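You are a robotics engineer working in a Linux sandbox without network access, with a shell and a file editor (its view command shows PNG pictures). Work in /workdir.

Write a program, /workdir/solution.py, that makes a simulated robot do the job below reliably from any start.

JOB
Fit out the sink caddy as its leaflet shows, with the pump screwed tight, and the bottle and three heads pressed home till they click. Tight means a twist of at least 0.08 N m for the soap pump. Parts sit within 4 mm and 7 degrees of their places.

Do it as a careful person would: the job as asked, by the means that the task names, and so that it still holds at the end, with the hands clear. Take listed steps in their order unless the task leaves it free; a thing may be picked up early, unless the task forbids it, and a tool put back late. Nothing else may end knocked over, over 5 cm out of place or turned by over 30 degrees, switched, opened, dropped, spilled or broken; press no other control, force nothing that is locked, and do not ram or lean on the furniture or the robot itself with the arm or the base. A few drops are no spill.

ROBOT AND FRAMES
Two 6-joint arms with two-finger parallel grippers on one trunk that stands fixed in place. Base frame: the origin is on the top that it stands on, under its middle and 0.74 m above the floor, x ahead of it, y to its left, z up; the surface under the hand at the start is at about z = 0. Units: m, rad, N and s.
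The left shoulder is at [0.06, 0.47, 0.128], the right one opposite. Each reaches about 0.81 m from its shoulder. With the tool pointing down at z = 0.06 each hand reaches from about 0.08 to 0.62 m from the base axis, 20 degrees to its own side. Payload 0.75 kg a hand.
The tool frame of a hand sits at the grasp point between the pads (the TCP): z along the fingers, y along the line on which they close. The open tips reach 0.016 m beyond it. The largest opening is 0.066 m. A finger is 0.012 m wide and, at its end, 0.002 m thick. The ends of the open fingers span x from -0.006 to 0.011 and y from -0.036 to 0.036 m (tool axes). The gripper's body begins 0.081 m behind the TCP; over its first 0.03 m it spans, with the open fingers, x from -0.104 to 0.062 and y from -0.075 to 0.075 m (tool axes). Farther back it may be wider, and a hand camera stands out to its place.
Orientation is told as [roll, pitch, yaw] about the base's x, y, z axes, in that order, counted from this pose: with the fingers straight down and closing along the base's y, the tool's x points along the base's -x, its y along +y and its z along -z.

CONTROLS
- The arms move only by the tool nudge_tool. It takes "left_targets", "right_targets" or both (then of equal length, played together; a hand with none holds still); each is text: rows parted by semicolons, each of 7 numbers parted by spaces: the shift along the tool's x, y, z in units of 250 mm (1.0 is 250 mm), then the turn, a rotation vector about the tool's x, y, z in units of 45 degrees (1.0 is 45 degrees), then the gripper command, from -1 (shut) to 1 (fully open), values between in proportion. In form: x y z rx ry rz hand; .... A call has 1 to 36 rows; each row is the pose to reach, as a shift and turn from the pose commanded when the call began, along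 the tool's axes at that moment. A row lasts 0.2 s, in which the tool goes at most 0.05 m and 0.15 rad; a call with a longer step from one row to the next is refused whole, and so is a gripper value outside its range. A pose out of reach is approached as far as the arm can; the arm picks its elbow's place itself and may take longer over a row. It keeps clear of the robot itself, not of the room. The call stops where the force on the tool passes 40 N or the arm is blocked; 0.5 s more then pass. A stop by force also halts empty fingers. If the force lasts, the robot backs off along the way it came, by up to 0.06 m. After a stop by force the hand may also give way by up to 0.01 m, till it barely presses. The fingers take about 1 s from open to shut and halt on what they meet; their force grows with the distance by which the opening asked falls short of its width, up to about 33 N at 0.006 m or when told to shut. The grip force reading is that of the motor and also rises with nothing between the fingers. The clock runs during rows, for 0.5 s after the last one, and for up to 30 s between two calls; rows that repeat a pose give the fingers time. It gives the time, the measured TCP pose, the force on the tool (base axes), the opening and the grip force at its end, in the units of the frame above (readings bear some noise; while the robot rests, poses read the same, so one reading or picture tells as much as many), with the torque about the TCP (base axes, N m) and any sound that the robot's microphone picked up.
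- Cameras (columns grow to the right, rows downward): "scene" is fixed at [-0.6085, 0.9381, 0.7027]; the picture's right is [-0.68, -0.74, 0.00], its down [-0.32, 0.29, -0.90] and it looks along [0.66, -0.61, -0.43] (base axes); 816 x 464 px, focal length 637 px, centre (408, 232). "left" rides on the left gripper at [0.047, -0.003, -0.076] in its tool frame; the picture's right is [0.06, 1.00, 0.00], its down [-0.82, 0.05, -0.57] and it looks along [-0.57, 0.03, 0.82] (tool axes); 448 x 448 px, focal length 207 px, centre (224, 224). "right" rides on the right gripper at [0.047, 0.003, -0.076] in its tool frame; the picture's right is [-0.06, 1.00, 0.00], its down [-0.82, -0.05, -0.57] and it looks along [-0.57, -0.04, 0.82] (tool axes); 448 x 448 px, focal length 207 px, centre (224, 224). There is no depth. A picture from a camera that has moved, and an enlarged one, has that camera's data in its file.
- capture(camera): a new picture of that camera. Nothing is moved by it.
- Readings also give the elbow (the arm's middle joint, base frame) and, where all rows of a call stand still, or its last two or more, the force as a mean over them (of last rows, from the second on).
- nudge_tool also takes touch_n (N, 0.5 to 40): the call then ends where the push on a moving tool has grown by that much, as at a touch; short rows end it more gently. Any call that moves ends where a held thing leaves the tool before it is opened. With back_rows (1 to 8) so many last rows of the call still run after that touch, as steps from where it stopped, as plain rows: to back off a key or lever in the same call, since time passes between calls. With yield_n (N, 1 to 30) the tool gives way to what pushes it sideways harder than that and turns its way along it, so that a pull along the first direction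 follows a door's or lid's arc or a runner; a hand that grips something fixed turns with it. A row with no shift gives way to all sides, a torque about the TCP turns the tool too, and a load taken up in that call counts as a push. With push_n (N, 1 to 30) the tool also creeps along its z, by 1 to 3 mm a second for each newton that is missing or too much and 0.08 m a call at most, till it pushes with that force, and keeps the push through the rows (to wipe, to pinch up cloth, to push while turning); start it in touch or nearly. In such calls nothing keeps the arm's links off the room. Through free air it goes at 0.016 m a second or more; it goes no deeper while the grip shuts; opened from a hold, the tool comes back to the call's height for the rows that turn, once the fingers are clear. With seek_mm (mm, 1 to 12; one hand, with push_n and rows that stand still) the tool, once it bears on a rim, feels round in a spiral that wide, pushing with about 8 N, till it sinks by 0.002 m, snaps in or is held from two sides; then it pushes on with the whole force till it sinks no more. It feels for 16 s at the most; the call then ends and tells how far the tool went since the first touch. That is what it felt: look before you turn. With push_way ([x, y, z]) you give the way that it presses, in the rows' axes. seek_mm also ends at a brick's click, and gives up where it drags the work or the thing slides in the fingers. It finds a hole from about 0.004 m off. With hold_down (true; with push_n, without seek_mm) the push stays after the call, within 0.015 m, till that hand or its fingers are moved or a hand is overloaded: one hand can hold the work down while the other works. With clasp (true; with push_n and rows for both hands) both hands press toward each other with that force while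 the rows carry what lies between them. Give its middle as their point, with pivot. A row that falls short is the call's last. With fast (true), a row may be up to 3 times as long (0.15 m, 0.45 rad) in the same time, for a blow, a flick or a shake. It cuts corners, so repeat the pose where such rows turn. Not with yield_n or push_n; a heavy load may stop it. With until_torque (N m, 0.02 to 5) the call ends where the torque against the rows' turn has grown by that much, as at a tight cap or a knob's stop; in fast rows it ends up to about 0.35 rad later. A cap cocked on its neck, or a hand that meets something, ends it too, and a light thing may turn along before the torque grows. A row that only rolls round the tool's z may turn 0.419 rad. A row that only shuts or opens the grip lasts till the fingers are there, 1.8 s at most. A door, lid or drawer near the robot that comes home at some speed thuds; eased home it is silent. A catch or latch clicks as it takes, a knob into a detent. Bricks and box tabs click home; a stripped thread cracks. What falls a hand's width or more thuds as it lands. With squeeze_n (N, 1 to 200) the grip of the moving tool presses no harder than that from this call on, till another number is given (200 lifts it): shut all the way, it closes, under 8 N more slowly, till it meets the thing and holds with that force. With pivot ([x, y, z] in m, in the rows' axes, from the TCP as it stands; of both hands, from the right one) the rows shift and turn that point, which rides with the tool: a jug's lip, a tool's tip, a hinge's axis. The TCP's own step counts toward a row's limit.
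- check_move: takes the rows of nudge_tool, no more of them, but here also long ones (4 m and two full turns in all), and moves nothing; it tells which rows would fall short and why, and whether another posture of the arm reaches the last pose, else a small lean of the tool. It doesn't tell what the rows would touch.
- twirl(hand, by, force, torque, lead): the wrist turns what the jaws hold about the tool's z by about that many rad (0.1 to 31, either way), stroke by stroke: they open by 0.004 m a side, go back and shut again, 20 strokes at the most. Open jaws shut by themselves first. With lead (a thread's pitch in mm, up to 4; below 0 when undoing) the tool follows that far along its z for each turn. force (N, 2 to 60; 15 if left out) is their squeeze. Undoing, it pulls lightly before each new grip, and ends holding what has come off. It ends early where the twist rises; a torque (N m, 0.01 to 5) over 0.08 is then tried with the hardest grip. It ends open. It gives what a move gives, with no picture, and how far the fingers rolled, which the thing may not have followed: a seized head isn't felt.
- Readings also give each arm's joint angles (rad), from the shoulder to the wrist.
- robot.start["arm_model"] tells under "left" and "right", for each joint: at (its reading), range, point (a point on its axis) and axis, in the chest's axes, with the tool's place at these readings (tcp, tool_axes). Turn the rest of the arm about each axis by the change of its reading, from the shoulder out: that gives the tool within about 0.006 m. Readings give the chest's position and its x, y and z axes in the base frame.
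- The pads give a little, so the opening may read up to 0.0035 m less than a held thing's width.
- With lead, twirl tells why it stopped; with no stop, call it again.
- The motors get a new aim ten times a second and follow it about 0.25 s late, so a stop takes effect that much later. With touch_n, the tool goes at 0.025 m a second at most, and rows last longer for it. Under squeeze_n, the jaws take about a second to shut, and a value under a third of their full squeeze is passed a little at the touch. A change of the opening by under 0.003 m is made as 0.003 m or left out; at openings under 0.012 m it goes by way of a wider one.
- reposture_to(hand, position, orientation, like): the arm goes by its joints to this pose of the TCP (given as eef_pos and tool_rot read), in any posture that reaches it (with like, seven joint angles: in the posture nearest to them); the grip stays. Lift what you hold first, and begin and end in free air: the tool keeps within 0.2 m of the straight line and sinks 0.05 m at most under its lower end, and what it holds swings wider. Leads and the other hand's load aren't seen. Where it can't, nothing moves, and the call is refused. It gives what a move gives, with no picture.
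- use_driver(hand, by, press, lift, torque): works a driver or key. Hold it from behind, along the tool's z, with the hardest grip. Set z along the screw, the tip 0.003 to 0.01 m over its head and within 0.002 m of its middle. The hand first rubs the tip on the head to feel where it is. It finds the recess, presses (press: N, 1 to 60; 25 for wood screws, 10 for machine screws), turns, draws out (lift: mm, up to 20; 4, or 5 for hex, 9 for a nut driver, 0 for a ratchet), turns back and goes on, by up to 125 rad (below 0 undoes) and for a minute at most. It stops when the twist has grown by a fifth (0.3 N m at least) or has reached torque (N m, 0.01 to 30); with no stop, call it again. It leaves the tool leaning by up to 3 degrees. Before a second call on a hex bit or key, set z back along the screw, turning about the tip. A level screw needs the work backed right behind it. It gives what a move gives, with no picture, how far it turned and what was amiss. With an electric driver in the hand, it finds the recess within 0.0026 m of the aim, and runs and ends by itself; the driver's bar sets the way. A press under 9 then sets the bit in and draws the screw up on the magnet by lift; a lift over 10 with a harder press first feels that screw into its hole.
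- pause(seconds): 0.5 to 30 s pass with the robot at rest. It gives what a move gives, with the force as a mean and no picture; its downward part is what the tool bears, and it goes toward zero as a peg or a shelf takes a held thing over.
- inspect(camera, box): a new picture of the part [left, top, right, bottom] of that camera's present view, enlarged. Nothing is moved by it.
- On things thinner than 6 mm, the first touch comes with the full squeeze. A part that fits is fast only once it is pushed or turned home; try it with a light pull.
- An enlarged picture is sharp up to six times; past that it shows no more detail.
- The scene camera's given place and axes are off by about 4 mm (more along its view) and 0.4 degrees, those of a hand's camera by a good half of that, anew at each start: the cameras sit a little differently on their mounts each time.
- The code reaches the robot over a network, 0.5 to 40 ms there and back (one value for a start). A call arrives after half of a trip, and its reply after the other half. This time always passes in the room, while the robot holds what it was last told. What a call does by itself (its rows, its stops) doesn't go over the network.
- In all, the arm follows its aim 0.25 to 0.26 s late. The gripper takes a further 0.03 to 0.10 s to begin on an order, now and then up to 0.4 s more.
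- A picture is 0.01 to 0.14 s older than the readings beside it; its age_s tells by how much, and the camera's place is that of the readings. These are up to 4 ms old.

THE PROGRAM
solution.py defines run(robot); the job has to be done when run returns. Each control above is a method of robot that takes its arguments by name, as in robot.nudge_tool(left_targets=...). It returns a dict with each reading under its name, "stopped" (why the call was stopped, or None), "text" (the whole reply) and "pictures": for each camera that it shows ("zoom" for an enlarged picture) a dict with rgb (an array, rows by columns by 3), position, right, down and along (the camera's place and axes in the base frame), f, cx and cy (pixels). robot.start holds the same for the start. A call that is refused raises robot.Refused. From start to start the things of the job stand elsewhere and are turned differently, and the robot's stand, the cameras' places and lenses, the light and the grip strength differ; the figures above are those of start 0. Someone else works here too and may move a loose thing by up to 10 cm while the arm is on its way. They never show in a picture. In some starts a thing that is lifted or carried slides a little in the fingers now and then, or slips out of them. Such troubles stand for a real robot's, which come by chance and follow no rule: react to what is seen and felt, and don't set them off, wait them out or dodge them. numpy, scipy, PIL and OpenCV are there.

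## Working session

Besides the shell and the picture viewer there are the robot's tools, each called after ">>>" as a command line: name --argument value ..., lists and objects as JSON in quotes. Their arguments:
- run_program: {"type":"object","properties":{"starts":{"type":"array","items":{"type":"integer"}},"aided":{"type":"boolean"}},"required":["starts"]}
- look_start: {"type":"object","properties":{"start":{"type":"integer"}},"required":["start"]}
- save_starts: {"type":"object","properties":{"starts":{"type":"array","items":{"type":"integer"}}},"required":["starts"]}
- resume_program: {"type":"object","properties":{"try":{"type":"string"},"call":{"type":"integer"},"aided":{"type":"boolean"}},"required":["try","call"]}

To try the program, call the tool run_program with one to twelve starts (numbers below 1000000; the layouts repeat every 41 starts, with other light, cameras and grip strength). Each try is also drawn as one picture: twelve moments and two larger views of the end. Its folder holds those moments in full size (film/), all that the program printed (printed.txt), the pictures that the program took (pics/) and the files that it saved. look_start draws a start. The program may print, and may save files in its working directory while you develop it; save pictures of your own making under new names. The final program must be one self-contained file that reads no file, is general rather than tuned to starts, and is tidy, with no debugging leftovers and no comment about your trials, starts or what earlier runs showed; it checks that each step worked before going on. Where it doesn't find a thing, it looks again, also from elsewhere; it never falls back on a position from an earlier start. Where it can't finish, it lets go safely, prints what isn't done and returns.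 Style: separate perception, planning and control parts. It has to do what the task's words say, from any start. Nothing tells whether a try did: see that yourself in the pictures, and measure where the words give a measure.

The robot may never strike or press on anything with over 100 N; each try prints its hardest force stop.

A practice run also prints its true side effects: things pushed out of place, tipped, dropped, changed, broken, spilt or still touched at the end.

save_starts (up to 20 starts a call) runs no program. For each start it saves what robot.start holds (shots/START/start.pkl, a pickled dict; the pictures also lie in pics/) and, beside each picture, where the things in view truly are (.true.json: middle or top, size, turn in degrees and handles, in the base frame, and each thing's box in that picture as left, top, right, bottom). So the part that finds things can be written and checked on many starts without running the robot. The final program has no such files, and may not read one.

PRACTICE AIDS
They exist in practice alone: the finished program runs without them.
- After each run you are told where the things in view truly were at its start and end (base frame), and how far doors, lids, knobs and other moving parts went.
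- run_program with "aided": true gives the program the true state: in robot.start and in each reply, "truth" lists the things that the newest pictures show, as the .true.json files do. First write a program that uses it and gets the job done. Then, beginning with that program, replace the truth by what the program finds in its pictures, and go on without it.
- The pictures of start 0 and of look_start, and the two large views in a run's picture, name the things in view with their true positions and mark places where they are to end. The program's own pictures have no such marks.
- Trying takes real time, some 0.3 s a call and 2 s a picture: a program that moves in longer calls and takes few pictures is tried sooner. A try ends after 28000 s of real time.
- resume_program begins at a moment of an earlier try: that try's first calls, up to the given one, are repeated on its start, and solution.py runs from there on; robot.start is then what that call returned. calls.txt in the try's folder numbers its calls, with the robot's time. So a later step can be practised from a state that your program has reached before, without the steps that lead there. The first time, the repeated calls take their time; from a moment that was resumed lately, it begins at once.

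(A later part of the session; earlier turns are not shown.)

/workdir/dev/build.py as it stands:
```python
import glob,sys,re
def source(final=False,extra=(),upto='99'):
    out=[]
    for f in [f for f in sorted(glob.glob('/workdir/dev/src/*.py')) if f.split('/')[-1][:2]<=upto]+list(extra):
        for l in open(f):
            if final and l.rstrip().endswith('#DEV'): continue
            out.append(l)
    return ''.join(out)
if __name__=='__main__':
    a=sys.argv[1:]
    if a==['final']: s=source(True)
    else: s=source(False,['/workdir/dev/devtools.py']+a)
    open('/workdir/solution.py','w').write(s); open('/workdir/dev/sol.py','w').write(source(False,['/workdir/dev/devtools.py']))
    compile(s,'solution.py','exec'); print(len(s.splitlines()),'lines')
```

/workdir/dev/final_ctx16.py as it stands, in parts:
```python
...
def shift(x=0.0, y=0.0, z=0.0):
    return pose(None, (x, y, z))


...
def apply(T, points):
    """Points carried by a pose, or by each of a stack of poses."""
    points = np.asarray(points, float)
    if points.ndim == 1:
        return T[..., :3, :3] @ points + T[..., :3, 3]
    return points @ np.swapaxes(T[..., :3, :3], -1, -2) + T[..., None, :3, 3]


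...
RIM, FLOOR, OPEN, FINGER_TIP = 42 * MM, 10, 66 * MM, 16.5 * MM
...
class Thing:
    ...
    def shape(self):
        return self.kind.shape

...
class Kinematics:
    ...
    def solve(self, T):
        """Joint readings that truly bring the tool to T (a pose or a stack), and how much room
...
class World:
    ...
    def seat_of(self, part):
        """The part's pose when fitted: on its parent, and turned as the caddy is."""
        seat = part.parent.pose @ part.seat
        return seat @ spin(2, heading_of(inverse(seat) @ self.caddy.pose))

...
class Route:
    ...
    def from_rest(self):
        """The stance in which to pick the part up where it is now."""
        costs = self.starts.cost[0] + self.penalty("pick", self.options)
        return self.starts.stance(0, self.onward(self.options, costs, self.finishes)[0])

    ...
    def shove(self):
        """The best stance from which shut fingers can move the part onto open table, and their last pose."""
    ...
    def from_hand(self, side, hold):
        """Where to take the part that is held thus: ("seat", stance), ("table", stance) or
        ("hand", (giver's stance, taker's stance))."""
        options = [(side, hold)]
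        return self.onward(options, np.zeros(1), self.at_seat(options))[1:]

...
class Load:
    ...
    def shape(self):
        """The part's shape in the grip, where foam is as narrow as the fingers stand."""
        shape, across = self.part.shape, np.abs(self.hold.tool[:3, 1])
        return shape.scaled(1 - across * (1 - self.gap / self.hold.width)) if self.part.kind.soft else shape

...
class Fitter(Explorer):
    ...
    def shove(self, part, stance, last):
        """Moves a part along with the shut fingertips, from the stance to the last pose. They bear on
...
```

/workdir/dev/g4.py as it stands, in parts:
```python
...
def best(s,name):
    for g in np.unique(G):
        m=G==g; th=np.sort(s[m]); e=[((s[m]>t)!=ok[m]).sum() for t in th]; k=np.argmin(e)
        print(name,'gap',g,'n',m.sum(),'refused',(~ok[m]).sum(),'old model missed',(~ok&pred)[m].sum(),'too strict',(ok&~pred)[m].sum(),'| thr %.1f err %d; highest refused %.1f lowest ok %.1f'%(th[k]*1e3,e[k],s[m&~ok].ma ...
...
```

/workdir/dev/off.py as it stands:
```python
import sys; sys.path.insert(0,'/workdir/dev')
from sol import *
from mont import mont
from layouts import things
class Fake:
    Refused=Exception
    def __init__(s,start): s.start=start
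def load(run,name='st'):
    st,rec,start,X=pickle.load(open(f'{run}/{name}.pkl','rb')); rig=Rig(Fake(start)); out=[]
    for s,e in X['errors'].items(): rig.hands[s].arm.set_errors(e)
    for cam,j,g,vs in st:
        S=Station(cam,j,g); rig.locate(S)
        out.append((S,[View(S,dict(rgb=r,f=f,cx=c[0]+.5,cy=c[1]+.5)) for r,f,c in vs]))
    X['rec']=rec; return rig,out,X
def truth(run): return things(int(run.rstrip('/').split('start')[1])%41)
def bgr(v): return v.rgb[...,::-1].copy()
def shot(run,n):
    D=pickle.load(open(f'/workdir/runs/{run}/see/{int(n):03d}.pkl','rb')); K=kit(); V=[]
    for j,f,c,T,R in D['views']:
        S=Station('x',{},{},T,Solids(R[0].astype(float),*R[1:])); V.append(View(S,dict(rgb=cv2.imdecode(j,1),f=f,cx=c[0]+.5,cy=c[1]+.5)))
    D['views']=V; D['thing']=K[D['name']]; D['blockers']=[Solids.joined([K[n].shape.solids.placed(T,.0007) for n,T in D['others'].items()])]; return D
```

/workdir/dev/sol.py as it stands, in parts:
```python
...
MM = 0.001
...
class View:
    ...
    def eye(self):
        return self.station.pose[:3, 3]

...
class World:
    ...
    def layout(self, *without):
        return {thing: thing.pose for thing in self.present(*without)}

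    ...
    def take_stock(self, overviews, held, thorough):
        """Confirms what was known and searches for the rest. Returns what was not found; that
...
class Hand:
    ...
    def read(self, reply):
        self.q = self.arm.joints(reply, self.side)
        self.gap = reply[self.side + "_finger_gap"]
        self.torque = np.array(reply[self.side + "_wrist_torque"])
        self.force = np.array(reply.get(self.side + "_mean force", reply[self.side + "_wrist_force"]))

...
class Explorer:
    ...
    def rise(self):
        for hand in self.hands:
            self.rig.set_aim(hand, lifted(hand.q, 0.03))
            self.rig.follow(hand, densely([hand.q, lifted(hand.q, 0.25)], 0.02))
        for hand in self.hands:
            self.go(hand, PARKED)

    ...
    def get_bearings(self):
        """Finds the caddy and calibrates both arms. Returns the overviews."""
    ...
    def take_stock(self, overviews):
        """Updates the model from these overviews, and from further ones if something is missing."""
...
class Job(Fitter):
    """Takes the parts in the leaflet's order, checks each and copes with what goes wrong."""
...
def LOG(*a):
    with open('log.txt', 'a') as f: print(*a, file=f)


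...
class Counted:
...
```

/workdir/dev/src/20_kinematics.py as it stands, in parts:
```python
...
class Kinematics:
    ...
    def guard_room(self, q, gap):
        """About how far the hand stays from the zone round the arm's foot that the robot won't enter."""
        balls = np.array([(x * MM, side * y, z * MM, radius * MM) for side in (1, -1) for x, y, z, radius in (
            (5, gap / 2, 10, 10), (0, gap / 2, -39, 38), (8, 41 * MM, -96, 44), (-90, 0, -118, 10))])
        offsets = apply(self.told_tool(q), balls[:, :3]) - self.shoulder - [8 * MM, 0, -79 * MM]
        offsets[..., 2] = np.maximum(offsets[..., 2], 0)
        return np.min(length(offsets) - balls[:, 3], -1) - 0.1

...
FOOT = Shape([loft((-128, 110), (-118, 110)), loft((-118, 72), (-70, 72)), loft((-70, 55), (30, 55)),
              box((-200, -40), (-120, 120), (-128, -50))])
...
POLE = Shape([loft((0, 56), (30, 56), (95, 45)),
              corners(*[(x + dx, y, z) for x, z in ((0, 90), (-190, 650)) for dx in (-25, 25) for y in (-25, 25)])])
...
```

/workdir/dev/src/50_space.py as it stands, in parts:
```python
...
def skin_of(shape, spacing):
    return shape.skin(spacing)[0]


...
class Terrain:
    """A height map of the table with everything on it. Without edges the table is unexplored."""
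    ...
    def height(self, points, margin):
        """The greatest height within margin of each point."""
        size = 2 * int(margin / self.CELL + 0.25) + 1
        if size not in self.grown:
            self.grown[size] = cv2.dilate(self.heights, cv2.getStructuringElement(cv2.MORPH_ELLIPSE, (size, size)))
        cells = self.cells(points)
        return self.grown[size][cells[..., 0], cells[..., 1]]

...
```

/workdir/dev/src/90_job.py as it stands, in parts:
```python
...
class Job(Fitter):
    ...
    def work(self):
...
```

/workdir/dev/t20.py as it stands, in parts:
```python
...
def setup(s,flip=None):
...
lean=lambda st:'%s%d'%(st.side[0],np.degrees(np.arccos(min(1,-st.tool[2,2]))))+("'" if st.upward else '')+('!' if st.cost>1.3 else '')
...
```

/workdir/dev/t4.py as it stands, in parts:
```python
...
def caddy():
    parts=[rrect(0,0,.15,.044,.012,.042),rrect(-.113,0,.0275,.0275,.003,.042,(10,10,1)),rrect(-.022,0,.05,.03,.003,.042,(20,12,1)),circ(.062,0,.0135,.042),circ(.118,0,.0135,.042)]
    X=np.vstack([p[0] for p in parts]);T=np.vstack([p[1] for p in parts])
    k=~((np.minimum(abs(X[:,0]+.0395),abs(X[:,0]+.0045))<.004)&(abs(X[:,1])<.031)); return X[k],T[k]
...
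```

```bash
cd /workdir && cat /tmp/plan_old.out; python3 dev/build.py >/dev/null; cp dev/final_ctx16.py solution.py; cat > dev/g5.py <<'EOF'
from t20 import *
def plan(job,p,verbose=False):
    W=job.world; txt=''; held=None
    for k in range(12):
        if held is None:
            route=job.route(p)
            try: st=route.from_rest()
            except Trouble:
                try: st,last=route.shove()
                except Trouble: return txt+' NOSHOVE FAIL'
                d=(last-st.tool)[:3,3]; p.pose=shift(*d)@p.pose; txt+=' shove(%s %.0f,%.0f)'%(st.side[0],*d[:2]*1e3); continue
            K=job.rig.hands[st.side].arm; g=K.guard_room(K.solve(st.tool)[0],OPEN)
            txt+=lean(st)+('{%.0f}'%(g*1e3) if g<0.012 else ''); held=(st.side,st.hold); p.pose=p.rider_of=None
        try: what,st=job.route(p).from_hand(*held)
        except Trouble: return txt+' FAIL'
        if what=='seat': return txt+'>'+lean(st)
        if what=='table': txt+='>'+lean(st)+'_'; p.pose=st.place; held=None
    return txt+' LONG FAIL'
def at_turn(s,name,flip=None):
    job=setup(s,flip); W=job.world
    for p in W.parts:
        if p.name==name: return job,p
        p.pose=W.seat_of(p); p.rider_of=p.parent
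if __name__=='__main__':
    for flip in (False,True):
      for xy in ((0.212,0.497),(0.215,0.433),(0.21,0.46),(0.2,0.45),(0.22,0.42)):
        job,p=at_turn(0,'bottle',flip); c=apply(p.pose,p.shape.centre); p.pose=shift(xy[0]-c[0],xy[1]-c[1])@p.pose
        t=time.time(); print(flip,xy,plan(job,p),'%.0fs'%(time.time()-t),flush=True)
EOF
cd dev && python3 g5.py
```

```text
a
30: [10] FAIL 
b
5: [4] FAIL 
27: [4] FAIL 
30: [10] FAIL 
False (0.212, 0.497) l36'{-1}>l53 1s
False (0.215, 0.433) l19{-7}>l19_l48>l41 3s
False (0.21, 0.46)  shove(l 52,52)l36'>l53 1s
False (0.2, 0.45)  shove(l 57,99)l0>l0_l47>l42 4s
False (0.22, 0.42) l19{4}>l19_l48>l41 3s
True (0.212, 0.497) l19{1}>l19_l48>l41 3s
True (0.215, 0.433) l48{-7}>l41 1s
True (0.21, 0.46)  shove(l 37,-64)l36>l53 1s
True (0.2, 0.45)  shove(l 57,99)l35{9}>l54 1s
True (0.22, 0.42) l48{5}>l41 1s
```

```bash
cd /workdir && cat > dev/g6.py <<'EOF'
from g5 import *
NAMES=['bottle','pump','pump head','dish handle','cup handle','dish head','cup head','blue pad','yellow pad','red pad']
for s in map(int,sys.argv[1:]):
    rng=np.random.default_rng(1000+s)
    for name in NAMES:
        job,p=at_turn(s,name); W=job.world
        if p.pose is None or W.caddy.pose is None: continue
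        job0=setup(s)
        placed=[(POLE,np.eye(4))]+[(FOOT,h.arm.base) for h in job.hands]+[(t.shape,T) for t,T in W.layout(p).items() if T is not None]
        ter=Terrain(placed,W.edges); best=None
        for k in range(12):
            a,d=rng.uniform(0,2*np.pi),rng.uniform(0.04,0.1); T=shift(d*np.cos(a),d*np.sin(a))@p.pose
            pts=apply(T,skin_of(p.shape,8*MM))
            if ter.height(pts,14*MM).max()>3*MM or pts[:,0].min()<-0.04: continue
            hard=sum(np.mean(ter.height(pts,m*MM)>3*MM) for m in (24,40,60))+rng.uniform(0,0.3)
            if best is None or hard>best[0]: best=hard,T
        if best is None: continue
        p.pose=best[1]; c=apply(p.pose,p.shape.centre); t=time.time(); txt=plan(job,p)
        print(s,name,(c[:2]*1e3).round(),txt,'%.0fs'%(time.time()-t),flush=True)
EOF
cd dev && nohup python3 g6.py $(seq 0 40) > /tmp/moved.txt 2>&1 &
cd /workdir && python3 dev/build.py
```

```text
3420 lines
```

>>> run_program --starts '[615]' --aided true

```text
start 615: the program ran to its end; ended at 2007 s after 1368 calls; force stops 0; side effects: none; picture: runs/100_start615/film.png
truly, at the start (base frame, m): sink caddy middle [0.373, 0.043, 0.021], turned -85.0 degrees; caddy divider middle [0.391, 0.422, 0.032], turned -98.0 degrees; caddy divider middle [0.385, 0.378, 0.032], turned -98.0 degrees; washing-up pad middle [0.208, 0.243, 0.013], turned -88.0 degrees; washing-up pad middle [0.08, 0.143, 0.013], turned -88.0 degrees; washing-up pad middle [0.239, 0.026, 0.013], turned 166.0 degrees; dish brush handle middle [0.36, -0.154, 0.054], turned -66.0 degrees; cup brush handle middle [0.287, -0.175, 0.064], turned -64.0 degrees; dish soap bottle middle [0.212, 0.497, 0.027], turned 81.0 degrees; soap pump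 middle [0.276, 0.289, 0.017], turned -80.0 degrees; pump head middle [0.106, 0.269, 0.011], turned 79.0 degrees; dish brush head middle [0.368, -0.226, 0.022], turned -173.0 degrees; cup brush head middle [0.237, -0.346, 0.02], turned -19.0 degrees; caddy leaflet middle [0.559, 0.087, 0.133], turned -88.0 degrees; packing block middle [0.385, 0.378, 0.034], turned -98.0 degrees
truly, at the end (base frame, m): sink caddy middle [0.373, 0.043, 0.021], turned -85.0 degrees; caddy divider middle [0.373, 0.048, 0.038], turned -85.0 degrees; caddy divider middle [0.37, 0.083, 0.038], turned -85.0 degrees; washing-up pad middle [0.367, 0.101, 0.053], turned 96.0 degrees; washing-up pad middle [0.372, 0.064, 0.053], turned 95.0 degrees; washing-up pad middle [0.374, 0.028, 0.053], turned 95.0 degrees; dish brush handle middle [0.378, -0.018, 0.064], turned -52.0 degrees; cup brush handle middle [0.384, -0.074, 0.074], turned -168.0 degrees; dish soap bottle middle [0.363, 0.156, 0.058], turned -176.0 degrees; soap pump middle [0.363, 0.156, 0.083], turned -175.0 degrees; pump head middle [0.364, 0.142, 0.133], turned -85.0 degrees; dish brush head middle [0.378, -0.018, 0.127], turned -148.0 degrees; cup brush head middle [0.384, -0.074, 0.155], turned -156.0 degrees; packing block middle [0.384, 0.378, 0.034], turned -98.0 degrees
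Trying again: stopped in row 8 (left hand): the held thing left the tool; the commanded pose is now the measured one.
Trying again: no way was found to bring the first divider to its place.
Trying again: no way was found to bring the first divider to its place.
All parts are fitted.
snap pop snap pop snap snap snap snap
```

```bash
cd /workdir && cp dev/final_ctx16.py solution.py; grep -v "every row is in reach" runs/100_start615/log.txt | cut -c1-200 | sed -n 1,150p; cat /tmp/moved.txt | wc -l
```

```text
calibration [14, 13] [ 3.7  3.5 11.3  2.   2.1 25.1  2.   2.   4.   2.2  1.7  2.   2.9  4.   4.9 19.8  1.8  1.1  5.   3.6  1.   4.3  2.1 24.4  1.7  1.5  2.6]
calibration [14, 13] [ 2.9  2.4  7.4  1.6  1.9  1.4  1.8  1.9  3.5  1.6  1.3  1.9  1.9  3.6  5.9 12.2  1.7  0.9  4.1  3.2  0.7  2.6  1.4  2.5  1.7  1.4  2.1]
   confirm caddy 0.89 8.11 0.9
      candidate leaflet [[560.35  81.21 132.5 ]] -88 0.92 0.6 1.71
   seek leaflet [560.35  81.21 132.5 ]
      candidate block [[388.73 373.48  33.99]] -99 0.89 0.84 2.34
      candidate block [[388.78 373.72  34.  ]] 81 0.83 0.76 2.03
      candidate block [[388.78 373.72  34.  ]] 81 0.83 0.76 2.03
   seek block [388.73 373.48  33.99]
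   confirm first divider 0.96 0.28 0.0
   seek first divider [388.89 373.51  31.64]
   confirm second divider 0.97 0.36 0.0
   seek second divider [395.98 418.02  31.55]
      candidate bottle [[217.35 495.34  26.8 ]] 165 0.87 0.91 2.25
      candidate bottle [[217.35 495.34  26.8 ]] 164 0.87 0.91 2.25
      candidate bottle [[217.19 494.58  26.8 ]] -175 0.69 0.52 1.71
      candidate bottle [[214.88 481.37  26.8 ]] 163 0.61 0.66 1.97
      candidate bottle [[217.2  494.61  26.8 ]] -174 0.69 0.52 1.7
      candidate bottle [[214.88 481.36  26.8 ]] 163 0.61 0.66 1.97
   seek bottle [217.35 495.34  26.8 ]
      candidate blue pad [[210.5  240.99  12.41]] 92 0.59 0.76 2.33
   seek blue pad [210.5  240.99  12.41]
      candidate yellow pad [[ 81.07 142.93  12.41]] 7 0.67 0.78 2.42
   seek yellow pad [ 81.07 142.93  12.41]
      candidate red pad [[238.98  24.36  12.4 ]] -132 0.65 0.75 2.24
      candidate red pad [[233.21  22.74  27.6 ]] 175 0.63 0.4 2.34
   seek red pad [238.98  24.36  12.4 ]
      candidate cup head [[ 231.47 -347.92   20.02]] 160 0.99 0.74 3.7
   seek cup head [ 231.47 -347.92   20.02]
      candidate cup handle [[ 283.65 -177.99   63.5 ]] 7 0.95 0.94 2.82
   seek cup handle [ 283.65 -177.99   63.5 ]
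      candidate dish head [[ 363.61 -229.48   21.64]] -2 0.71 0.68 1.86
   seek dish head [ 363.61 -229.48   21.64]
      candidate pump [[278.63 285.66  17.  ]] 99 0.71 0.83 1.7
   seek pump [278.63 285.66  17.  ]
      candidate dish handle [[ 356.96 -157.4    53.5 ]] -4 0.94 0.87 3.23
   seek dish handle [ 356.96 -157.4    53.5 ]
      candidate pump head [[108.31 268.37  10.36]] 78 0.65 0.86 2.05
   seek pump head [108.31 268.37  10.36]
CHECKPOINT first divider 115 t 170.4 cpu 17
   route first divider seat 0.07
   pick left lean 1 up 0.0 cost 0.02 [389.22 373.74  62.14]
  [1] block sup 0.86 seen 682 moved [ 0.2 -0.  -0. ] mm [ 0. -0. -0.] deg
  [2] first divider sup 1.00 seen 108 moved [-0.   0.2  0. ] mm [ 0.1 -0.1 -0.2] deg
  [3] first divider sup 1.00 seen 108 moved [-0.   0.  -0.1] mm [-0.  -0.  -0.1] deg
   eased in [-0.18  0.12  0.54] [0.7 0.4 1. ]
   grasp gap 0.0028
  [4] first divider in the hand sup 1.00 seen 136 moved [ 0.9 -0.2 -0.3] mm [ 0.1  0.8 -0. ] deg
CHECKPOINT picked 129 t 198.3 cpu 23
   route first divider seat 0.05
   seat left lean 0 up 0.0 cost 0.05 [370.04  78.35  68.49]
   call 130 nudge_tool stopped in row 8 (left hand): the held thing left the tool; the commanded pose is now the measured one {'stopped in row 8 (left hand)': 'the held thing left the tool; the comman
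TROUBLE 130 stopped in row 8 (left hand): the held thing left the tool; the commanded pose is now the measured one 
   confirm caddy 0.93 6.28 0.92
   confirm leaflet 0.83 3.89 0.86
   confirm block 0.85 2.3 0.95
   confirm second divider 0.99 0.25 0.74
   confirm bottle 0.95 0.33 0.8
   confirm blue pad 0.6 0.89 0.53
   confirm yellow pad 0.88 0.75 0.71
   confirm red pad 0.87 1.0 0.65
   confirm cup head 0.77 1.0 0.98
   confirm cup handle 0.86 0.59 0.93
   confirm dish head 0.67 0.96 0.66
   confirm pump 0.85 1.36 0.65
   confirm dish handle 0.74 0.89 0.92
   confirm pump head 0.88 0.59 0.55
      candidate first divider [[407.48 199.48   1.9 ]] 95 0.55 0.51 1.15
      hunt first divider [407.55 209.52  23.24] [0.97 0.69 1.   0.95]
   seek first divider [407.55 209.52  23.24]
CHECKPOINT first divider 192 t 261.7 cpu 32
   shove left lean 22 up 1.0 cost 0.87 [459.59 172.07  44.01]
   shove [ 0.66 -0.68  2.68] [ 0.1 -0.8  0.8]
   shoved [ 1.47 -0.75 -0.16] [ 1.8 -2.8 -0.8]
TROUBLE 198 no way was found to bring the first divider to its place 
   confirm caddy 0.9 9.46 0.92
   confirm leaflet 0.92 2.5 0.93
   confirm block 0.83 3.18 0.95
   confirm first divider 0.08 0.62 -0.65
   confirm second divider 0.9 0.28 0.59
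   confirm bottle 0.97 0.57 0.83
   confirm blue pad 0.74 1.17 0.58
   confirm yellow pad 0.9 1.01 0.68
   confirm red pad 0.8 1.43 0.63
   confirm cup head 0.78 1.5 0.98
   confirm cup handle 0.96 1.09 0.93
   confirm dish head 0.72 1.2 0.73
   confirm pump 0.86 1.05 0.65
   confirm dish handle 0.86 1.05 0.84
   confirm pump head 0.92 0.6 0.68
      candidate first divider [[403.24 220.83   1.9 ]] 173 0.96 0.88 3.27
   seek first divider [403.24 220.83   1.9 ]
CHECKPOINT first divider 263 t 368.6 cpu 42
   shove left lean 0 up 1.0 cost -1.04 [389.37 228.3   20.29]
   shove [ 0.64 -0.97  1.84] [-0.1 -0.5  1.9]
   shoved [ 5.54 -3.16 -0.31] [ 3.4 -2.2  7.2]
TROUBLE 268 no way was found to bring the first divider to its place 
   confirm caddy 0.91 5.66 0.87
   confirm leaflet 0.78 1.06 0.93
   confirm block 0.81 2.61 0.96
   confirm first divider 0.87 0.99 0.9
   confirm second divider 1.0 0.23 0.79
   confirm bottle 0.95 0.84 0.87
   confirm blue pad 0.73 0.95 0.58
   confirm yellow pad 0.96 0.67 0.7
   confirm red pad 0.69 1.12 0.6
   confirm cup head 0.78 1.59 0.98
   confirm cup handle 0.94 1.05 0.98
   confirm dish head 0.69 0.94 0.71
   confirm pump 0.84 1.55 0.68
   confirm dish handle 0.9 0.85 0.95
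   confirm pump head 0.88 0.69 0.56
CHECKPOINT first divider 332 t 462.4 cpu 51
   route first divider hand 5.82
   pick left lean 12 up 0.0 cost 0.72 [361.05 245.22  19.51]
  [5] first divider sup 1.00 seen 248 moved [ 0.2 -0.6  0. ] mm [-0. -0. -0.] deg
  [6] first divider sup 1.00 seen 242 moved [ 0.1  0.  -0. ] mm [0. 0. 0.] deg
   eased in [0.84 0.02 0.38] [ 0.5 -0.2  0.8]
   touch [ 0.24 -0.08 -1.75] [-0.41  0.65  2.95]
   touch [ 0.24 -0.08 -1.75] [-1.76  1.28  5.82]
   grasp gap 0.0547
  [7] first divider in the hand sup 1.00 seen 210 moved [ 0.5 -0.1  0.1] mm [-0.1 -0.1  0. ] deg
CHECKPOINT picked 348 t 490.1 cpu 61
   route first divider hand 5.1
   hand left lean 51 up 0.0 cost 1.46 [335.37   3.82 249.28]
  [8] first divider in the hand sup 1.00 seen 210 moved [0.1 0.1 0.1] mm [ 0.3  0.  -0. ] deg
  [9] first divider in the other hand sup 1.00 seen 204 moved [-0.1  0.1  0.2] mm [-0.  -0.1  0.1] deg
  [10] first divider in the other hand sup 1.00 seen 172 moved [0.3 0.2 0.4] mm [-0.1  0.1  0.3] deg
   eased in [-0.01  0.5  -1.92] [1.4 2.7 0. ]
   grasp gap 0.0028
  [11] first divider in the hand sup 0.97 seen 148 moved [-1.  -0.9  0.3] mm [ 0.5 -0.8 -0.9] deg
   route first divider seat 0.57
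   seat right lean 42 up 0.0 cost 0.57 [344.66  76.61  65.33]
  [12] first divider in the hand sup 1.00 seen 144 moved [-0.5 -0.   0.4] mm [-0.   0.4 -0. ] deg
  [13] caddy sup 0.99 seen 1979 moved [-0.5 -0.1 -0. ] mm [-0.  0. -0.] deg
  [14] caddy sup 0.99 seen 3328 moved [-0.1  0.  -0. ] mm [-0.   0.2  0. ] deg
  [15] first divider sup 0.95 seen 722 moved [ 0.  0. -0.] mm [ 0.   0.1 -0. ] deg
   at 4.0 [ 0.3  -0.05 37.72] [ 0.1  1.6 -0.4]
   at 0.0 [ 1.46  0.86 34.59] [-0.8 -3.9 -0.5]
   at -3.0 [-0.71 -0.12 27.09] [0.3 1.  0.2]
   bear 2.0 [-0.31 -0.71 22.76] [1.4 2.4 1.2] 0.0028
   bear 2.0 [-0.52 -0.63 16.42] [ 0.  -0.4 -0.1] 0.0028
   bear 2.0 [-0.64 -0.52 12.07] [-0.3 -1.5  1.2] 0.0028
   bear 2.0 [-0.75 -0.68  6.74] [-0.7 -3.3 -0.4] 0.0028
   bear 2.0 [-0.66 -0.74  1.68] [0.7 1.  0.5] 0.0028
   bear 2.0 [-0.69 -0.11 -0.04] [-1.   0.6  3.5] 0.0028
   bear 2.0 [0.21 0.61 0.05] [-1.6 -0.6  5.8] 0.0028
   bear 0.5 [0.22 0.59 0.06] [-0.98 -2.66  2.69] 0.0028
  [16] snap down
  [17] caddy sup 0.86 seen 2614 moved [0.4 0.  0. ] mm [-0.  0.  0.] deg
390
```

```bash
cd /workdir && grep -v "every row is in reach\|confirm\|candidate" runs/100_start615/log.txt | cut -c1-200 | awk '/CHECKPOINT bottle/{f=1} /CHECKPOINT pump /{if(f)exit} f' | head -90; echo; grep -c . /tmp/moved.txt; grep -c shove /tmp/moved.txt; grep "FAIL" /tmp/moved.txt; grep "{" /tmp/moved.txt
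```

```text
CHECKPOINT bottle 470 t 681.6 cpu 72
   route bottle seat 0.89
   pick left lean 48 up 0.0 cost 0.39 [220.03 510.1   28.83]
  [32] bottle sup 1.00 seen 382 moved [-0.1 -1.   0. ] mm [-0.   0.   0.4] deg
  [33] bottle sup 0.99 seen 380 moved [ 0.3 -0.2  0. ] mm [0. 0. 0.] deg
   eased in [-0.2   0.53  0.37] [-0.2  0.4  0.2]
   grasp gap 0.0534
  [34] bottle in the hand sup 1.00 seen 344 moved [0.1 1.2 1.4] mm [-0.3  0.3  0.1] deg
CHECKPOINT picked 483 t 706.1 cpu 77
   route bottle seat 0.49
   seat left lean 42 up 0.0 cost 0.49 [362.52 151.32  73.23]
  [35] bottle in the hand sup 0.98 seen 344 moved [ 0.2 -0.   0.2] mm [-0.  -0.3 -0.1] deg
  [36] caddy sup 0.98 seen 1166 moved [ 0.3 -0.  -0. ] mm [-0.  0.  0.] deg
  [37] caddy sup 0.98 seen 1769 moved [-0.1 -0.1  0. ] mm [-0.1  0.3 -0.1] deg
  [38] bottle sup 0.97 seen 1472 moved [ 0.2  0.  -0.1] mm [-0.  -0.1 -0.2] deg
   at 4.0 [-0.73  0.7  35.54] [ 0.8 -1.  -3.7]
   at 0.0 [ 1.11 -1.45 36.05] [0.3 0.2 0.6]
   at -3.0 [ 0.39  0.56 28.82] [ 0.7 -0.9  0.6]
   bear 2.0 [-1.14  1.22 25.44] [0.7 0.4 0.2] 0.0534
   bear 2.0 [-0.99  0.4  17.86] [ 0.4 -1.8 -0.4] 0.0534
   bear 2.0 [-1.02  0.12 14.3 ] [ 0.7 -0.5  0.6] 0.0534
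   bear 2.0 [-1.24  1.31 11.93] [ 1.4 -0.3  0.6] 0.0534
   bear 2.0 [-1.08  1.22 10.11] [-0.4 -0.4  0.6] 0.0534
   bear 2.0 [-1.24  1.2   7.67] [0.3 0.4 0. ] 0.0534
   bear 2.0 [-1.3   0.95  6.1 ] [0.  0.3 0.8] 0.0534
   bear 2.0 [-1.28  0.81  3.1 ] [ 1.3 -0.3  0. ] 0.0534
   bear 2.0 [-1.14  0.58  1.23] [ 0.1 -0.9  0.4] 0.0534
   bear 2.0 [-0.81  0.3   1.12] [-0.1 -1.4  4.8] 0.0534
   bear 10.0 [-1.04  0.56  0.73] [ 1.24 -0.48 13.83] 0.0534
   call 511 nudge_tool None {'heard': 'snap'}
   bear 14.0 [-0.72  0.56 -0.04] [ 5.49 -4.5  16.  ] 0.0534
   bear 0.5 [-0.53  0.28 -0.04] [-0.5   0.07  0.86] 0.0534
  [39] snap down
  [40] caddy sup 0.98 seen 1517 moved [-0.3  0.4  0. ] mm [-0.   0.   0.1] deg
  [41] caddy sup 0.99 seen 2283 moved [-0.1  0.1  0. ] mm [-0.1  0.1 -0.1] deg
  [42] bottle sup 0.98 seen 1283 moved [ 0.1 -0.  -0.1] mm [-0.1 -0.  -0. ] deg
   misfit [-0.22  0.29  0.29]
CHECKPOINT released 521 t 765.8 cpu 78

390
0
0 cup head [ 178. -363.] r48{12}>r41 1s
4 blue pad [205. 409.] l48{-5}>l41_l0>l0 5s
8 bottle [206. 375.] l0{6}>l0_l47>l42 4s
17 cup handle [ 144. -355.] r42{3}>r42 1s
19 blue pad [198. 398.] l36{-5}>l53_l7>l7 5s
25 bottle [ 71. 303.] l36{12}>l53 2s
25 cup head [ 201. -383.] r0{-3}>r0_l48>l41 6s
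25 red pad [102. 306.] l48{7}>l41_l0>l0 5s
36 cup head [ 143. -338.] r0{-5}>r0_r48>r41 6s
38 blue pad [211. 440.] l48'{1}>l41_l0>l0 4s
39 blue pad [233. 426.] l20{7}>l70_l0>l0 5s
40 dish head [ 216. -481.] r14{2}>r14 1s
40 cup head [  53. -310.] r14{9}>r0_r48>r41 5s
```

```bash
cd /workdir && grep -n "'heard'" -B6 -A2 runs/100_start615/log.txt | grep -v "every row is in reach" | cut -c1-170 | sed -n 1,75p; sed -n 80,168p dev/src/80_explore.py
```

```text
231-   bear 2.0 [-1.24  1.2   7.67] [0.3 0.4 0. ] 0.0534
232-   bear 2.0 [-1.3   0.95  6.1 ] [0.  0.3 0.8] 0.0534
233-   bear 2.0 [-1.28  0.81  3.1 ] [ 1.3 -0.3  0. ] 0.0534
234-   bear 2.0 [-1.14  0.58  1.23] [ 0.1 -0.9  0.4] 0.0534
235-   bear 2.0 [-0.81  0.3   1.12] [-0.1 -1.4  4.8] 0.0534
236-   bear 10.0 [-1.04  0.56  0.73] [ 1.24 -0.48 13.83] 0.0534
237:   call 511 nudge_tool None {'heard': 'snap'}
238-   bear 14.0 [-0.72  0.56 -0.04] [ 5.49 -4.5  16.  ] 0.0534
239-   bear 0.5 [-0.53  0.28 -0.04] [-0.5   0.07  0.86] 0.0534
--
353-  [65] caddy sup 0.97 seen 669 moved [-0.1  0.5  0. ] mm [0.  0.  0.1] deg
354-  [66] caddy sup 0.98 seen 893 moved [ 0.  -0.1 -0.1] mm [-0.1  0.   0. ] deg
355-  [67] pump sup 0.90 seen 592 moved [ 0.  -0.4  0.6] mm [-0.3  0.3  0.7] deg
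356-  [68] pump head sup 0.91 seen 599 moved [ 0.1  0.1 -0.4] mm [ 0.3 -0.1  0.1] deg
357-   at 4.0 [ 1.   -0.92 18.43] [ 3.1 -1.9 -0.1]
358-   at 0.0 [-0.55  0.75 12.8 ] [ 1.1 -0.6  1.5]
359:   call 689 nudge_tool None {'heard': 'pop'}
360-   at -3.0 [-0.27  0.01  9.51] [-0.4  1.2  1. ]
361:   call 690 nudge_tool None {'heard': 'snap'}
362-   bear 2.5 [ 0.08 -0.09  9.19] [ 0.9 -0.5  2.8] 0.0237
363-   bear 2.0 [ 0.   -0.42  8.81] [-0.7  0.9  0.7] 0.0237
364-   bear 3.5 [-0.04 -0.21  8.5 ] [ 1.3 -1.5  3.1] 0.0237
365:   call 693 nudge_tool None {'heard': 'pop'}
366-   bear 5.0 [-1.    0.08  7.36] [0.2 0.1 1.3] 0.0237
367-   bear 4.4 [-0.52 -0.49  6.91] [-0.4  0.2  1.3] 0.0237
368-   bear 5.9 [-0.46 -0.71  6.1 ] [ 0.6 -1.2  4.4] 0.0237
369-   bear 5.5 [ 0.04 -0.7   5.48] [ 1.4 -1.9  7.1] 0.0237
370-   bear 10.0 [0.02 0.2  5.28] [ 0.56 -1.17  9.69] 0.0237
371-   bear 14.0 [0.13 0.29 5.19] [-0.18 -0.21 12.78] 0.0237
372-   bear 18.0 [0.61 1.15 4.8 ] [ 1.03 -0.96 15.78] 0.0237
373:   call 700 nudge_tool None {'heard': 'snap'}
374-   bear 22.0 [-0.38  0.27  0.22] [ 1.04 -1.76 14.96] 0.0237
375-   bear 0.5 [-0.14 -0.2   0.26] [ 0.98 -0.85  6.09] 0.0237
--
393-   bear 2.0 [-0.89 -0.05  1.04] [-0.3  0.6  0.8] 0.0529
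394-   bear 2.0 [-0.86 -0.27  1.12] [-0.3  0.5  1.1] 0.0529
395-   bear 3.5 [-0.77 -0.7   0.93] [-0.8  1.   3.6] 0.0529
396-   bear 10.0 [-0.93  0.12  0.91] [ 0.66 -1.51  9.25] 0.0529
397-   bear 14.0 [-0.72  0.24  0.81] [ 2.28 -3.04 12.85] 0.0529
398-   bear 18.0 [-0.76  0.2   0.84] [ 2.42 -4.37 15.21] 0.0529
399:   call 736 nudge_tool None {'heard': 'snap'}
400-   bear 22.0 [-0.61  0.21 -0.17] [ 6.56 -7.96 17.18] 0.0529
401-   bear 0.5 [-0.64 -0.17 -0.3 ] [ 0.39 -0.27 -0.8 ] 0.0529
--
500-   bear 4.3 [-0.46  0.74  4.94] [0.8 0.  4.1] 0.04
501-   bear 10.0 [-0.43  1.11  4.82] [ 2.1   2.72 11.62] 0.04
502-   bear 14.0 [-1.38 -0.28  4.68] [ 0.67  0.62 14.04] 0.04
503-   bear 18.0 [-1.01 -0.6   4.6 ] [ 1.92  2.76 17.98] 0.04
504-   bear 22.0 [-1.26 -0.96  3.93] [ 1.19  2.85 19.84] 0.04
505-   bear 26.0 [-1.41 -1.12  3.5 ] [ 1.5   2.23 22.23] 0.04
506:   call 880 nudge_tool None {'heard': 'snap'}
507-   bear 30.0 [-1.78 -1.74 -0.26] [ 0.72  1.65 24.85] 0.04
508-   bear 0.5 [-0.82  0.21  0.29] [-2.06 -2.79 -0.11] 0.04
--
552-   bear 3.5 [ 0.76 -1.18  5.86] [ 0.4 -0.6  2.8] 0.038
553-   bear 2.7 [0.39 0.36 5.9 ] [-0.5 -0.1  6.4] 0.038
554-   bear 10.0 [-0.85 -0.58  5.17] [ 0.69 -0.12 12.62] 0.038
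555-   bear 14.0 [-1.12 -0.87  4.73] [ 0.36 -0.33 16.  ] 0.038
556-   bear 18.0 [-0.78 -1.34  4.26] [ 1.32  1.41 18.76] 0.038
557-   bear 22.0 [-1.29 -1.66  3.66] [ 2.62  2.58 21.83] 0.038
558:   call 954 nudge_tool None {'heard': 'snap'}
559-   bear 26.0 [-2.02 -2.77 -0.  ] [ 1.86  2.15 26.25] 0.038
560-   bear 0.5 [1.68 0.76 0.25] [-0.64 -0.9   1.92] 0.038
            if len(q) and self.reached(hand, q[np.argmin(cost)]):
                station = self.station(hand)
                found.append([self.rig.picture(station, box) for box in (None, (0, 0, 236, 236), (212, 0, 448, 236))])
        self.go(hand, PARKED)
        return found

    def study_caddy(self, hand, caddy, sightings, taken):
        """Views the caddy in widely different postures; returns its pose after calibrating."""
        arms = {h.side: h.arm for h in self.hands}
        top = apply(caddy, RIM * UP)
        q, cameras = viewpoints(self.space(hand), top, (0.22, 0.32, 0.44), np.array([0, 20, 38, 50]) * DEG)
        worth = (0.6 + 0.4 * np.abs(cameras[:, :3, 0] @ caddy[:3, 0])) / length(cameras[:, :3, 3] - top) ** 0.3
        chosen = [q[np.argmax(worth)]]
        while len(chosen) < 11:
            chosen.append(q[np.argmax(travel(q[:, None] - chosen).min(1) * worth)])
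        while chosen:
            index = np.argmin(travel(np.array(chosen) - hand.q)) if len(chosen) < 11 else 0
            if not self.reached(hand, chosen.pop(index)):
                continue
            station = self.rig.station(hand.side)
            known = sum(s.side == hand.side for s in sightings) >= 2
            outline = apply(caddy, CADDY.points * [1.1, 1.3, 1])
            views = [self.rig.close_up(station, outline) if known else self.rig.picture(station)]
            taken.append(views)
            sighting = locate_on_caddy(views, caddy, known)
            if sighting:
                sightings.append(sighting)
                caddy = calibrate(arms, sightings, caddy)[0]
        self.go(hand, PARKED)
        return caddy

    def overviews(self):
        """Overviews of the whole table, from other viewpoints each time."""
        self.surveys += 1
        return [views for hand in self.hands for views in self.survey(hand, self.surveys - 1)]

    def close_looks(self):
        """Views of each half of the caddy from two sides: per station a plain and an enlarged one."""
        found, eyes = [], {}
        for hand in self.hands:
            for x in (-0.06, 0.06):
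                half = self.world.caddy.pose @ shift(x)
                waist = apply(half, ring(0.07, 0.07, 0.036, count=12))
                outline = apply(half, np.vstack([ring(z, 0.1, 0.06, count=12) for z in (0.02, 0.18)]))
                with suppress(Trouble):
                    blockers = Solids.joined([POLE.solids, *self.blockers()])
                    self.go(hand, best_view(self.space(hand), hand.q, waist, blockers, eyes.get(x)))
                    station = self.station(hand)
                    found.append([self.rig.picture(station), self.rig.close_up(station, outline)])
                    eyes[x] = station.pose[:3, 3]
            self.go(hand, PARKED)
        return found

    def get_bearings(self):
        """Finds the caddy and calibrates both arms. Returns the overviews."""
        for _ in range(4):
            overviews = self.overviews()
            caddy = find_caddy(overviews)
            if caddy is None:
                continue
            sightings, taken = [], list(overviews)
            for hand in self.hands:
                caddy = self.study_caddy(hand, caddy, sightings, taken)
            for reaches in ([5, 3, 2, 1.5], [2.5, 1.5, 1.2]):
                for views in taken:
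                    self.rig.locate(views[0].station)
                sightings = [s for s in (sight_caddy(views, caddy, np.array(reaches) * MM) for views in taken) if s]
                caddy, explained = calibrate({h.side: h.arm for h in self.hands}, sightings, caddy)
            dump(self.rig, taken, "cal%d.pkl" % self.surveys, caddy=caddy)  #DEV
            if explained >= 8:
                for views in overviews:
                    self.rig.locate(views[0].station)
                self.world.caddy.pose = caddy
                return overviews
            for hand in self.hands:
                hand.arm.set_errors(np.zeros(18))
        raise Trouble("the caddy was not found")

    def take_stock(self, overviews):
        """Updates the model from these overviews, and from further ones if something is missing."""
        held = [hand.load.part for hand in self.hands if hand.load]
        missing = self.world.take_stock(overviews, held, False)
        dump(self.rig, overviews, "st%d.pkl" % self.surveys, caddy=self.world.caddy.pose)  #DEV
        self.remap()
        if missing:
            more = self.overviews() + self.close_looks()
            dump(self.rig, overviews + more, "more%d.pkl" % self.surveys, caddy=self.world.caddy.pose)  #DEV
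            self.world.take_stock(overviews + more, held, True)
            self.remap()
```

```bash
cd /workdir && cat > dev/e_615.py <<'EOF'


def run(robot):
    cv2.setNumThreads(1)
    job = Job(Counted(robot, 510, pickle.load(open('/workdir/shots/615/start.pkl', 'rb'))))
    for h in job.hands: h.read(robot.start)
    def prepare():
        job.rise()
        ov = job.get_bearings()
        for p in job.world.parts[:2]: p.pose = job.world.seat_of(p); p.rider_of = p.parent; p.fitted = p.sought = True; p.packed = None
        job.take_stock(ov)
        job.world.parts[:] = job.world.parts
    job.prepare = prepare
    job.work()
    print(*job.rig.robot.sounds)
    LOG('END', job.rig.robot.n, job.rig.robot.last['t'], 'cpu %.0f' % time.process_time())
EOF
sed -i '/job.world.parts\[:\] = /d' dev/e_615.py; python3 dev/build.py dev/e_615.py
```

```text
3435 lines
```

>>> resume_program --try "096_start615" --call 510

```text
start 615: the program ran to its end; ended at 2700 s after 1441 calls; force stops 0; side effects: none; picture: runs/101_start615/film.png
truly, at the start (base frame, m): sink caddy middle [0.373, 0.043, 0.021], turned -85.0 degrees; caddy divider middle [0.391, 0.422, 0.032], turned -98.0 degrees; caddy divider middle [0.385, 0.378, 0.032], turned -98.0 degrees; washing-up pad middle [0.208, 0.243, 0.013], turned -88.0 degrees; washing-up pad middle [0.08, 0.143, 0.013], turned -88.0 degrees; washing-up pad middle [0.239, 0.026, 0.013], turned 166.0 degrees; dish brush handle middle [0.36, -0.154, 0.054], turned -66.0 degrees; cup brush handle middle [0.287, -0.175, 0.064], turned -64.0 degrees; dish soap bottle middle [0.212, 0.497, 0.027], turned 81.0 degrees; soap pump middle [0.276, 0.289, 0.017], turned -80.0 degrees; pump head middle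 [0.106, 0.269, 0.011], turned 79.0 degrees; dish brush head middle [0.368, -0.226, 0.022], turned -173.0 degrees; cup brush head middle [0.237, -0.346, 0.02], turned -19.0 degrees; caddy leaflet middle [0.559, 0.087, 0.133], turned -88.0 degrees; packing block middle [0.385, 0.378, 0.034], turned -98.0 degrees
truly, at the end (base frame, m): sink caddy middle [0.37, 0.033, 0.021], turned -82.0 degrees; caddy divider middle [0.372, 0.024, 0.044], turned -83.0 degrees; caddy divider middle [0.363, 0.084, 0.05], turned -82.0 degrees; washing-up pad middle [0.377, 0.029, 0.059], turned -59.0 degrees; washing-up pad middle [0.08, 0.143, 0.013], turned -88.0 degrees; washing-up pad middle [0.239, 0.026, 0.013], turned 166.0 degrees; dish brush handle middle [0.378, -0.027, 0.064], turned -35.0 degrees; cup brush handle middle [0.386, -0.083, 0.074], turned -123.0 degrees; dish soap bottle middle [0.355, 0.146, 0.059], turned -173.0 degrees; soap pump middle [0.355, 0.146, 0.084], turned 146.0 degrees; pump head middle [0.357, 0.132, 0.135], turned -82.0 degrees; dish brush head middle [0.378, -0.027, 0.127], turned -161.0 degrees; cup brush head middle [0.386, -0.084, 0.155], turned -130.0 degrees; packing block middle [0.385, 0.378, 0.034], turned -98.0 degrees
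Trying again: the arm cannot go all the way to the part.
Trying again: the arm cannot go all the way to the part.
Trying again: the bottle lies too close to the robot.
Trying again: the bottle lies otherwise than it seemed from afar.
Trying again: the blue pad is not where it was expected.
Trying again: the blue pad can be neither taken nor pushed.
Trying again: the blue pad can be neither taken nor pushed.
Trying again: the blue pad can be neither taken nor pushed.
Trying again: no way was found to bring the blue pad to its place.
Trying again: the blue pad can be neither taken nor pushed.
Trying again: the blue pad can be neither taken nor pushed.
Trying again: the blue pad can be neither taken nor pushed.
Giving up: the blue pad could not be fitted.
Not done: blue pad, yellow pad, red pad.
snap pop snap snap snap snap pop
```

```bash
cd /workdir && cp dev/final_ctx16.py solution.py; grep -v "every row is in reach\|confirm\|candidate" runs/101_start615/log.txt | cut -c1-200 | awk '/CHECKPOINT blue pad/{f=1} f' | head -130
```

```text
CHECKPOINT blue pad 1245 t 1828.7 cpu 87
   route blue pad table 1.81
   pick left lean 36 up 0.0 cost 0.33 [209.56 209.88  20.49]
  [99] blue pad sup 1.00 seen 280 moved [0.2 1.1 0. ] mm [ 0.  -0.   0.1] deg
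  [100] blue pad sup 0.99 seen 284 moved [-0.2 -0.   0. ] mm [-0.   0.   0.1] deg
   eased in [ 0.54 -0.   -0.47] [ 0.  -0.7  0.6]
   grasp gap 0.0386
  [101] blue pad in the hand sup 0.97 seen 230 moved [ 1.   1.9 -2.6] mm [2.2 0.7 1. ] deg
CHECKPOINT picked 1265 t 1858.9 cpu 91
   route blue pad table 1.48
   table left lean 54 up 0.0 cost 0.24 [143.09 280.    73.88]
  [102] blue pad in the hand sup 0.93 seen 234 moved [0.5 0.3 0.9] mm [ 0.4 -0.6 -0.6] deg
   set down [-1.3  0.3  7.2]
  [103] blue pad sup 1.00 seen 282 moved [-3.2 -0.8  0. ] mm [-0.   0.   1.2] deg
   route blue pad seat 0.04
   pick left lean 0 up 0.0 cost 0.0 [131.75 279.24  78.01]
  [104] blue pad sup 0.97 seen 156 moved [ 2.5 -0.1 -0. ] mm [-0.   0.   0.1] deg
  [105] blue pad sup 0.99 seen 180 moved [-0.3  0.2  0. ] mm [-0.   0.  -0.1] deg
   eased in [-0.21 -0.43  0.16] [ 0.7 -0.7  2.2]
   grasp gap 0.0386
  [106] blue pad in the hand sup 0.99 seen 192 moved [-0.  -0.   0.4] mm [-0.1 -0.2 -0.1] deg
CHECKPOINT picked 1292 t 1891.6 cpu 93
   route blue pad seat 0.04
   seat left lean 0 up 0.0 cost 0.04 [362.6   86.67  88.  ]
  [107] blue pad in the hand sup 0.99 seen 176 moved [0.1 0.5 2.7] mm [3.  3.3 0.2] deg
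  [108] caddy sup 0.73 seen 1745 moved [-0.5 -0.7  0. ] mm [ 0.   0.  -0.1] deg
  [109] caddy sup 0.74 seen 2431 moved [-0.1 -0.1 -0.4] mm [ 0.   0.1 -0. ] deg
  [110] blue pad sup 0.89 seen 716 moved [ 0.  -0.1 -0.2] mm [ 0.1 -0.1  0.6] deg
   at 4.0 [-0.22 -1.35 59.65] [ 2.2 -3.   0.9]
   at 0.0 [-2.09 -0.39 56.5 ] [ 3.1 -3.7  0.6]
   at -3.0 [ 0.29 -0.96 54.18] [-0.6 -0.3  0.6]
   bear 2.5 [-1.41  0.9  50.88] [0.1 0.1 0.3] 0.0386
   call 1315 nudge_tool None {'heard': 'pop'}
   at 4.0 [ 1.07 -0.53 34.8 ] [ 1.9 -2.   0.4]
   at 0.0 [ 1.34 -1.06 34.74] [ 2.9 -3.1 -0.2]
   at -3.0 [ 0.62 -2.37 30.97] [ 3.2 -2.7  5.9]
   bear 2.5 [-2.45 -1.29 29.53] [ 0.7 -2.1  2.4] 0.0386
   bear 2.5 [-1.62 -1.25 28.84] [ 0.5 -1.7  4.6] 0.0386
   bear 2.0 [ 1.02 -1.54 26.07] [-0.4 -0.5  3.2] 0.0386
   bear 2.0 [ 1.71  0.45 21.65] [-1.3  0.9  3.4] 0.0389
   bear 2.0 [ 1.52  0.73 20.65] [ 0.4 -0.3  3. ] 0.0389
   bear 2.0 [ 1.45  0.96 20.41] [ 2.3 -1.7  4.2] 0.0389
   bear 3.5 [-4.81 -2.39 19.12] [-1.3 -0.8  3.7] 0.0386
   bear 2.9 [-3.12 -1.17 18.59] [ 1.  -1.   2.3] 0.0386
   bear 4.4 [-0.9  -1.92 16.17] [-0.4 -1.3  2.1] 0.0386
   bear 3.1 [ 0.17 -1.33 15.  ] [-0.9 -2.1  2.5] 0.0386
   bear 2.6 [ 0.21 -1.03 14.66] [-2.3  0.2  2.5] 0.0389
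   bear 4.1 [-0.86 -0.49 12.59] [-1.5  0.4  3.3] 0.0389
   bear 3.0 [ 0.4  -0.71 12.07] [ 0.4 -3.   4.4] 0.0389
   bear 4.5 [-1.64 -1.61  9.58] [ 0.6 -1.4  4.1] 0.0386
   bear 3.3 [-0.82 -0.88  8.57] [ 0.3 -1.5  4.5] 0.0389
   bear 2.8 [ 0.79 -1.12  7.79] [-0.1 -1.5  2.3] 0.0389
   bear 4.3 [-1.44 -1.44  5.68] [-1.8 -0.3  3.5] 0.0389
   bear 3.2 [-0.32 -1.28  5.28] [-0.6 -1.5  3.3] 0.0386
   bear 4.7 [-2.15 -1.84  2.08] [-0.5 -1.9  3.4] 0.0389
   bear 3.1 [-0.66 -1.94  1.19] [-2.5  0.1  3.8] 0.0389
   bear 2.7 [-0.07 -1.18  0.65] [-1.6  0.3  2.1] 0.0389
   bear 4.2 [ 0.02 -1.01 -1.03] [ 0.3 -2.5  5. ] 0.0386
   bear 3.3 [ 0.68 -0.61 -1.55] [ 0.  -2.2  3.4] 0.0386
  [111] snap down
  [112] caddy sup 0.68 seen 1735 moved [-0.   0.2  0. ] mm [0.  0.  0.1] deg
  [113] caddy sup 0.69 seen 2190 moved [-0.   0.   0.2] mm [-0. -0. -0.] deg
  [114] blue pad sup 0.37 seen 804 moved [ 0.1  0.1 -0. ] mm [ 0.  -0.1 -0.1] deg
TROUBLE 1353 the blue pad is not where it was expected 
   seek blue pad None
      hunt blue pad [374.76  24.04  59.1 ] [0.78 1.41 0.73 0.61]
   seek blue pad [374.76  24.04  59.1 ]
CHECKPOINT blue pad 1486 t 2158.1 cpu 120
TROUBLE 1486 the blue pad can be neither taken nor pushed 
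CHECKPOINT blue pad 1548 t 2239.9 cpu 126
TROUBLE 1548 the blue pad can be neither taken nor pushed 
CHECKPOINT blue pad 1612 t 2303.5 cpu 132
TROUBLE 1612 the blue pad can be neither taken nor pushed 
CHECKPOINT blue pad 1674 t 2365.5 cpu 138
   shove left lean 40 up 1.0 cost 1.37 [311.08  -2.3   87.46]
   shove [-0.52  0.4   2.49] [0.6 0.  1.5]
   shoved [-0.37  0.38 -0.85] [ 1.8 -3.8 -0.7]
TROUBLE 1680 no way was found to bring the blue pad to its place 
   seek blue pad None
      hunt blue pad [375.9   25.02  59.05] [0.81 1.45 0.73 0.61]
   seek blue pad [375.9   25.02  59.05]
CHECKPOINT blue pad 1815 t 2546.8 cpu 160
TROUBLE 1815 the blue pad can be neither taken nor pushed 
CHECKPOINT blue pad 1879 t 2623.7 cpu 165
TROUBLE 1879 the blue pad can be neither taken nor pushed 
CHECKPOINT blue pad 1941 t 2684.8 cpu 170
TROUBLE 1941 the blue pad can be neither taken nor pushed 
END 1951 2700.0 cpu 174
```

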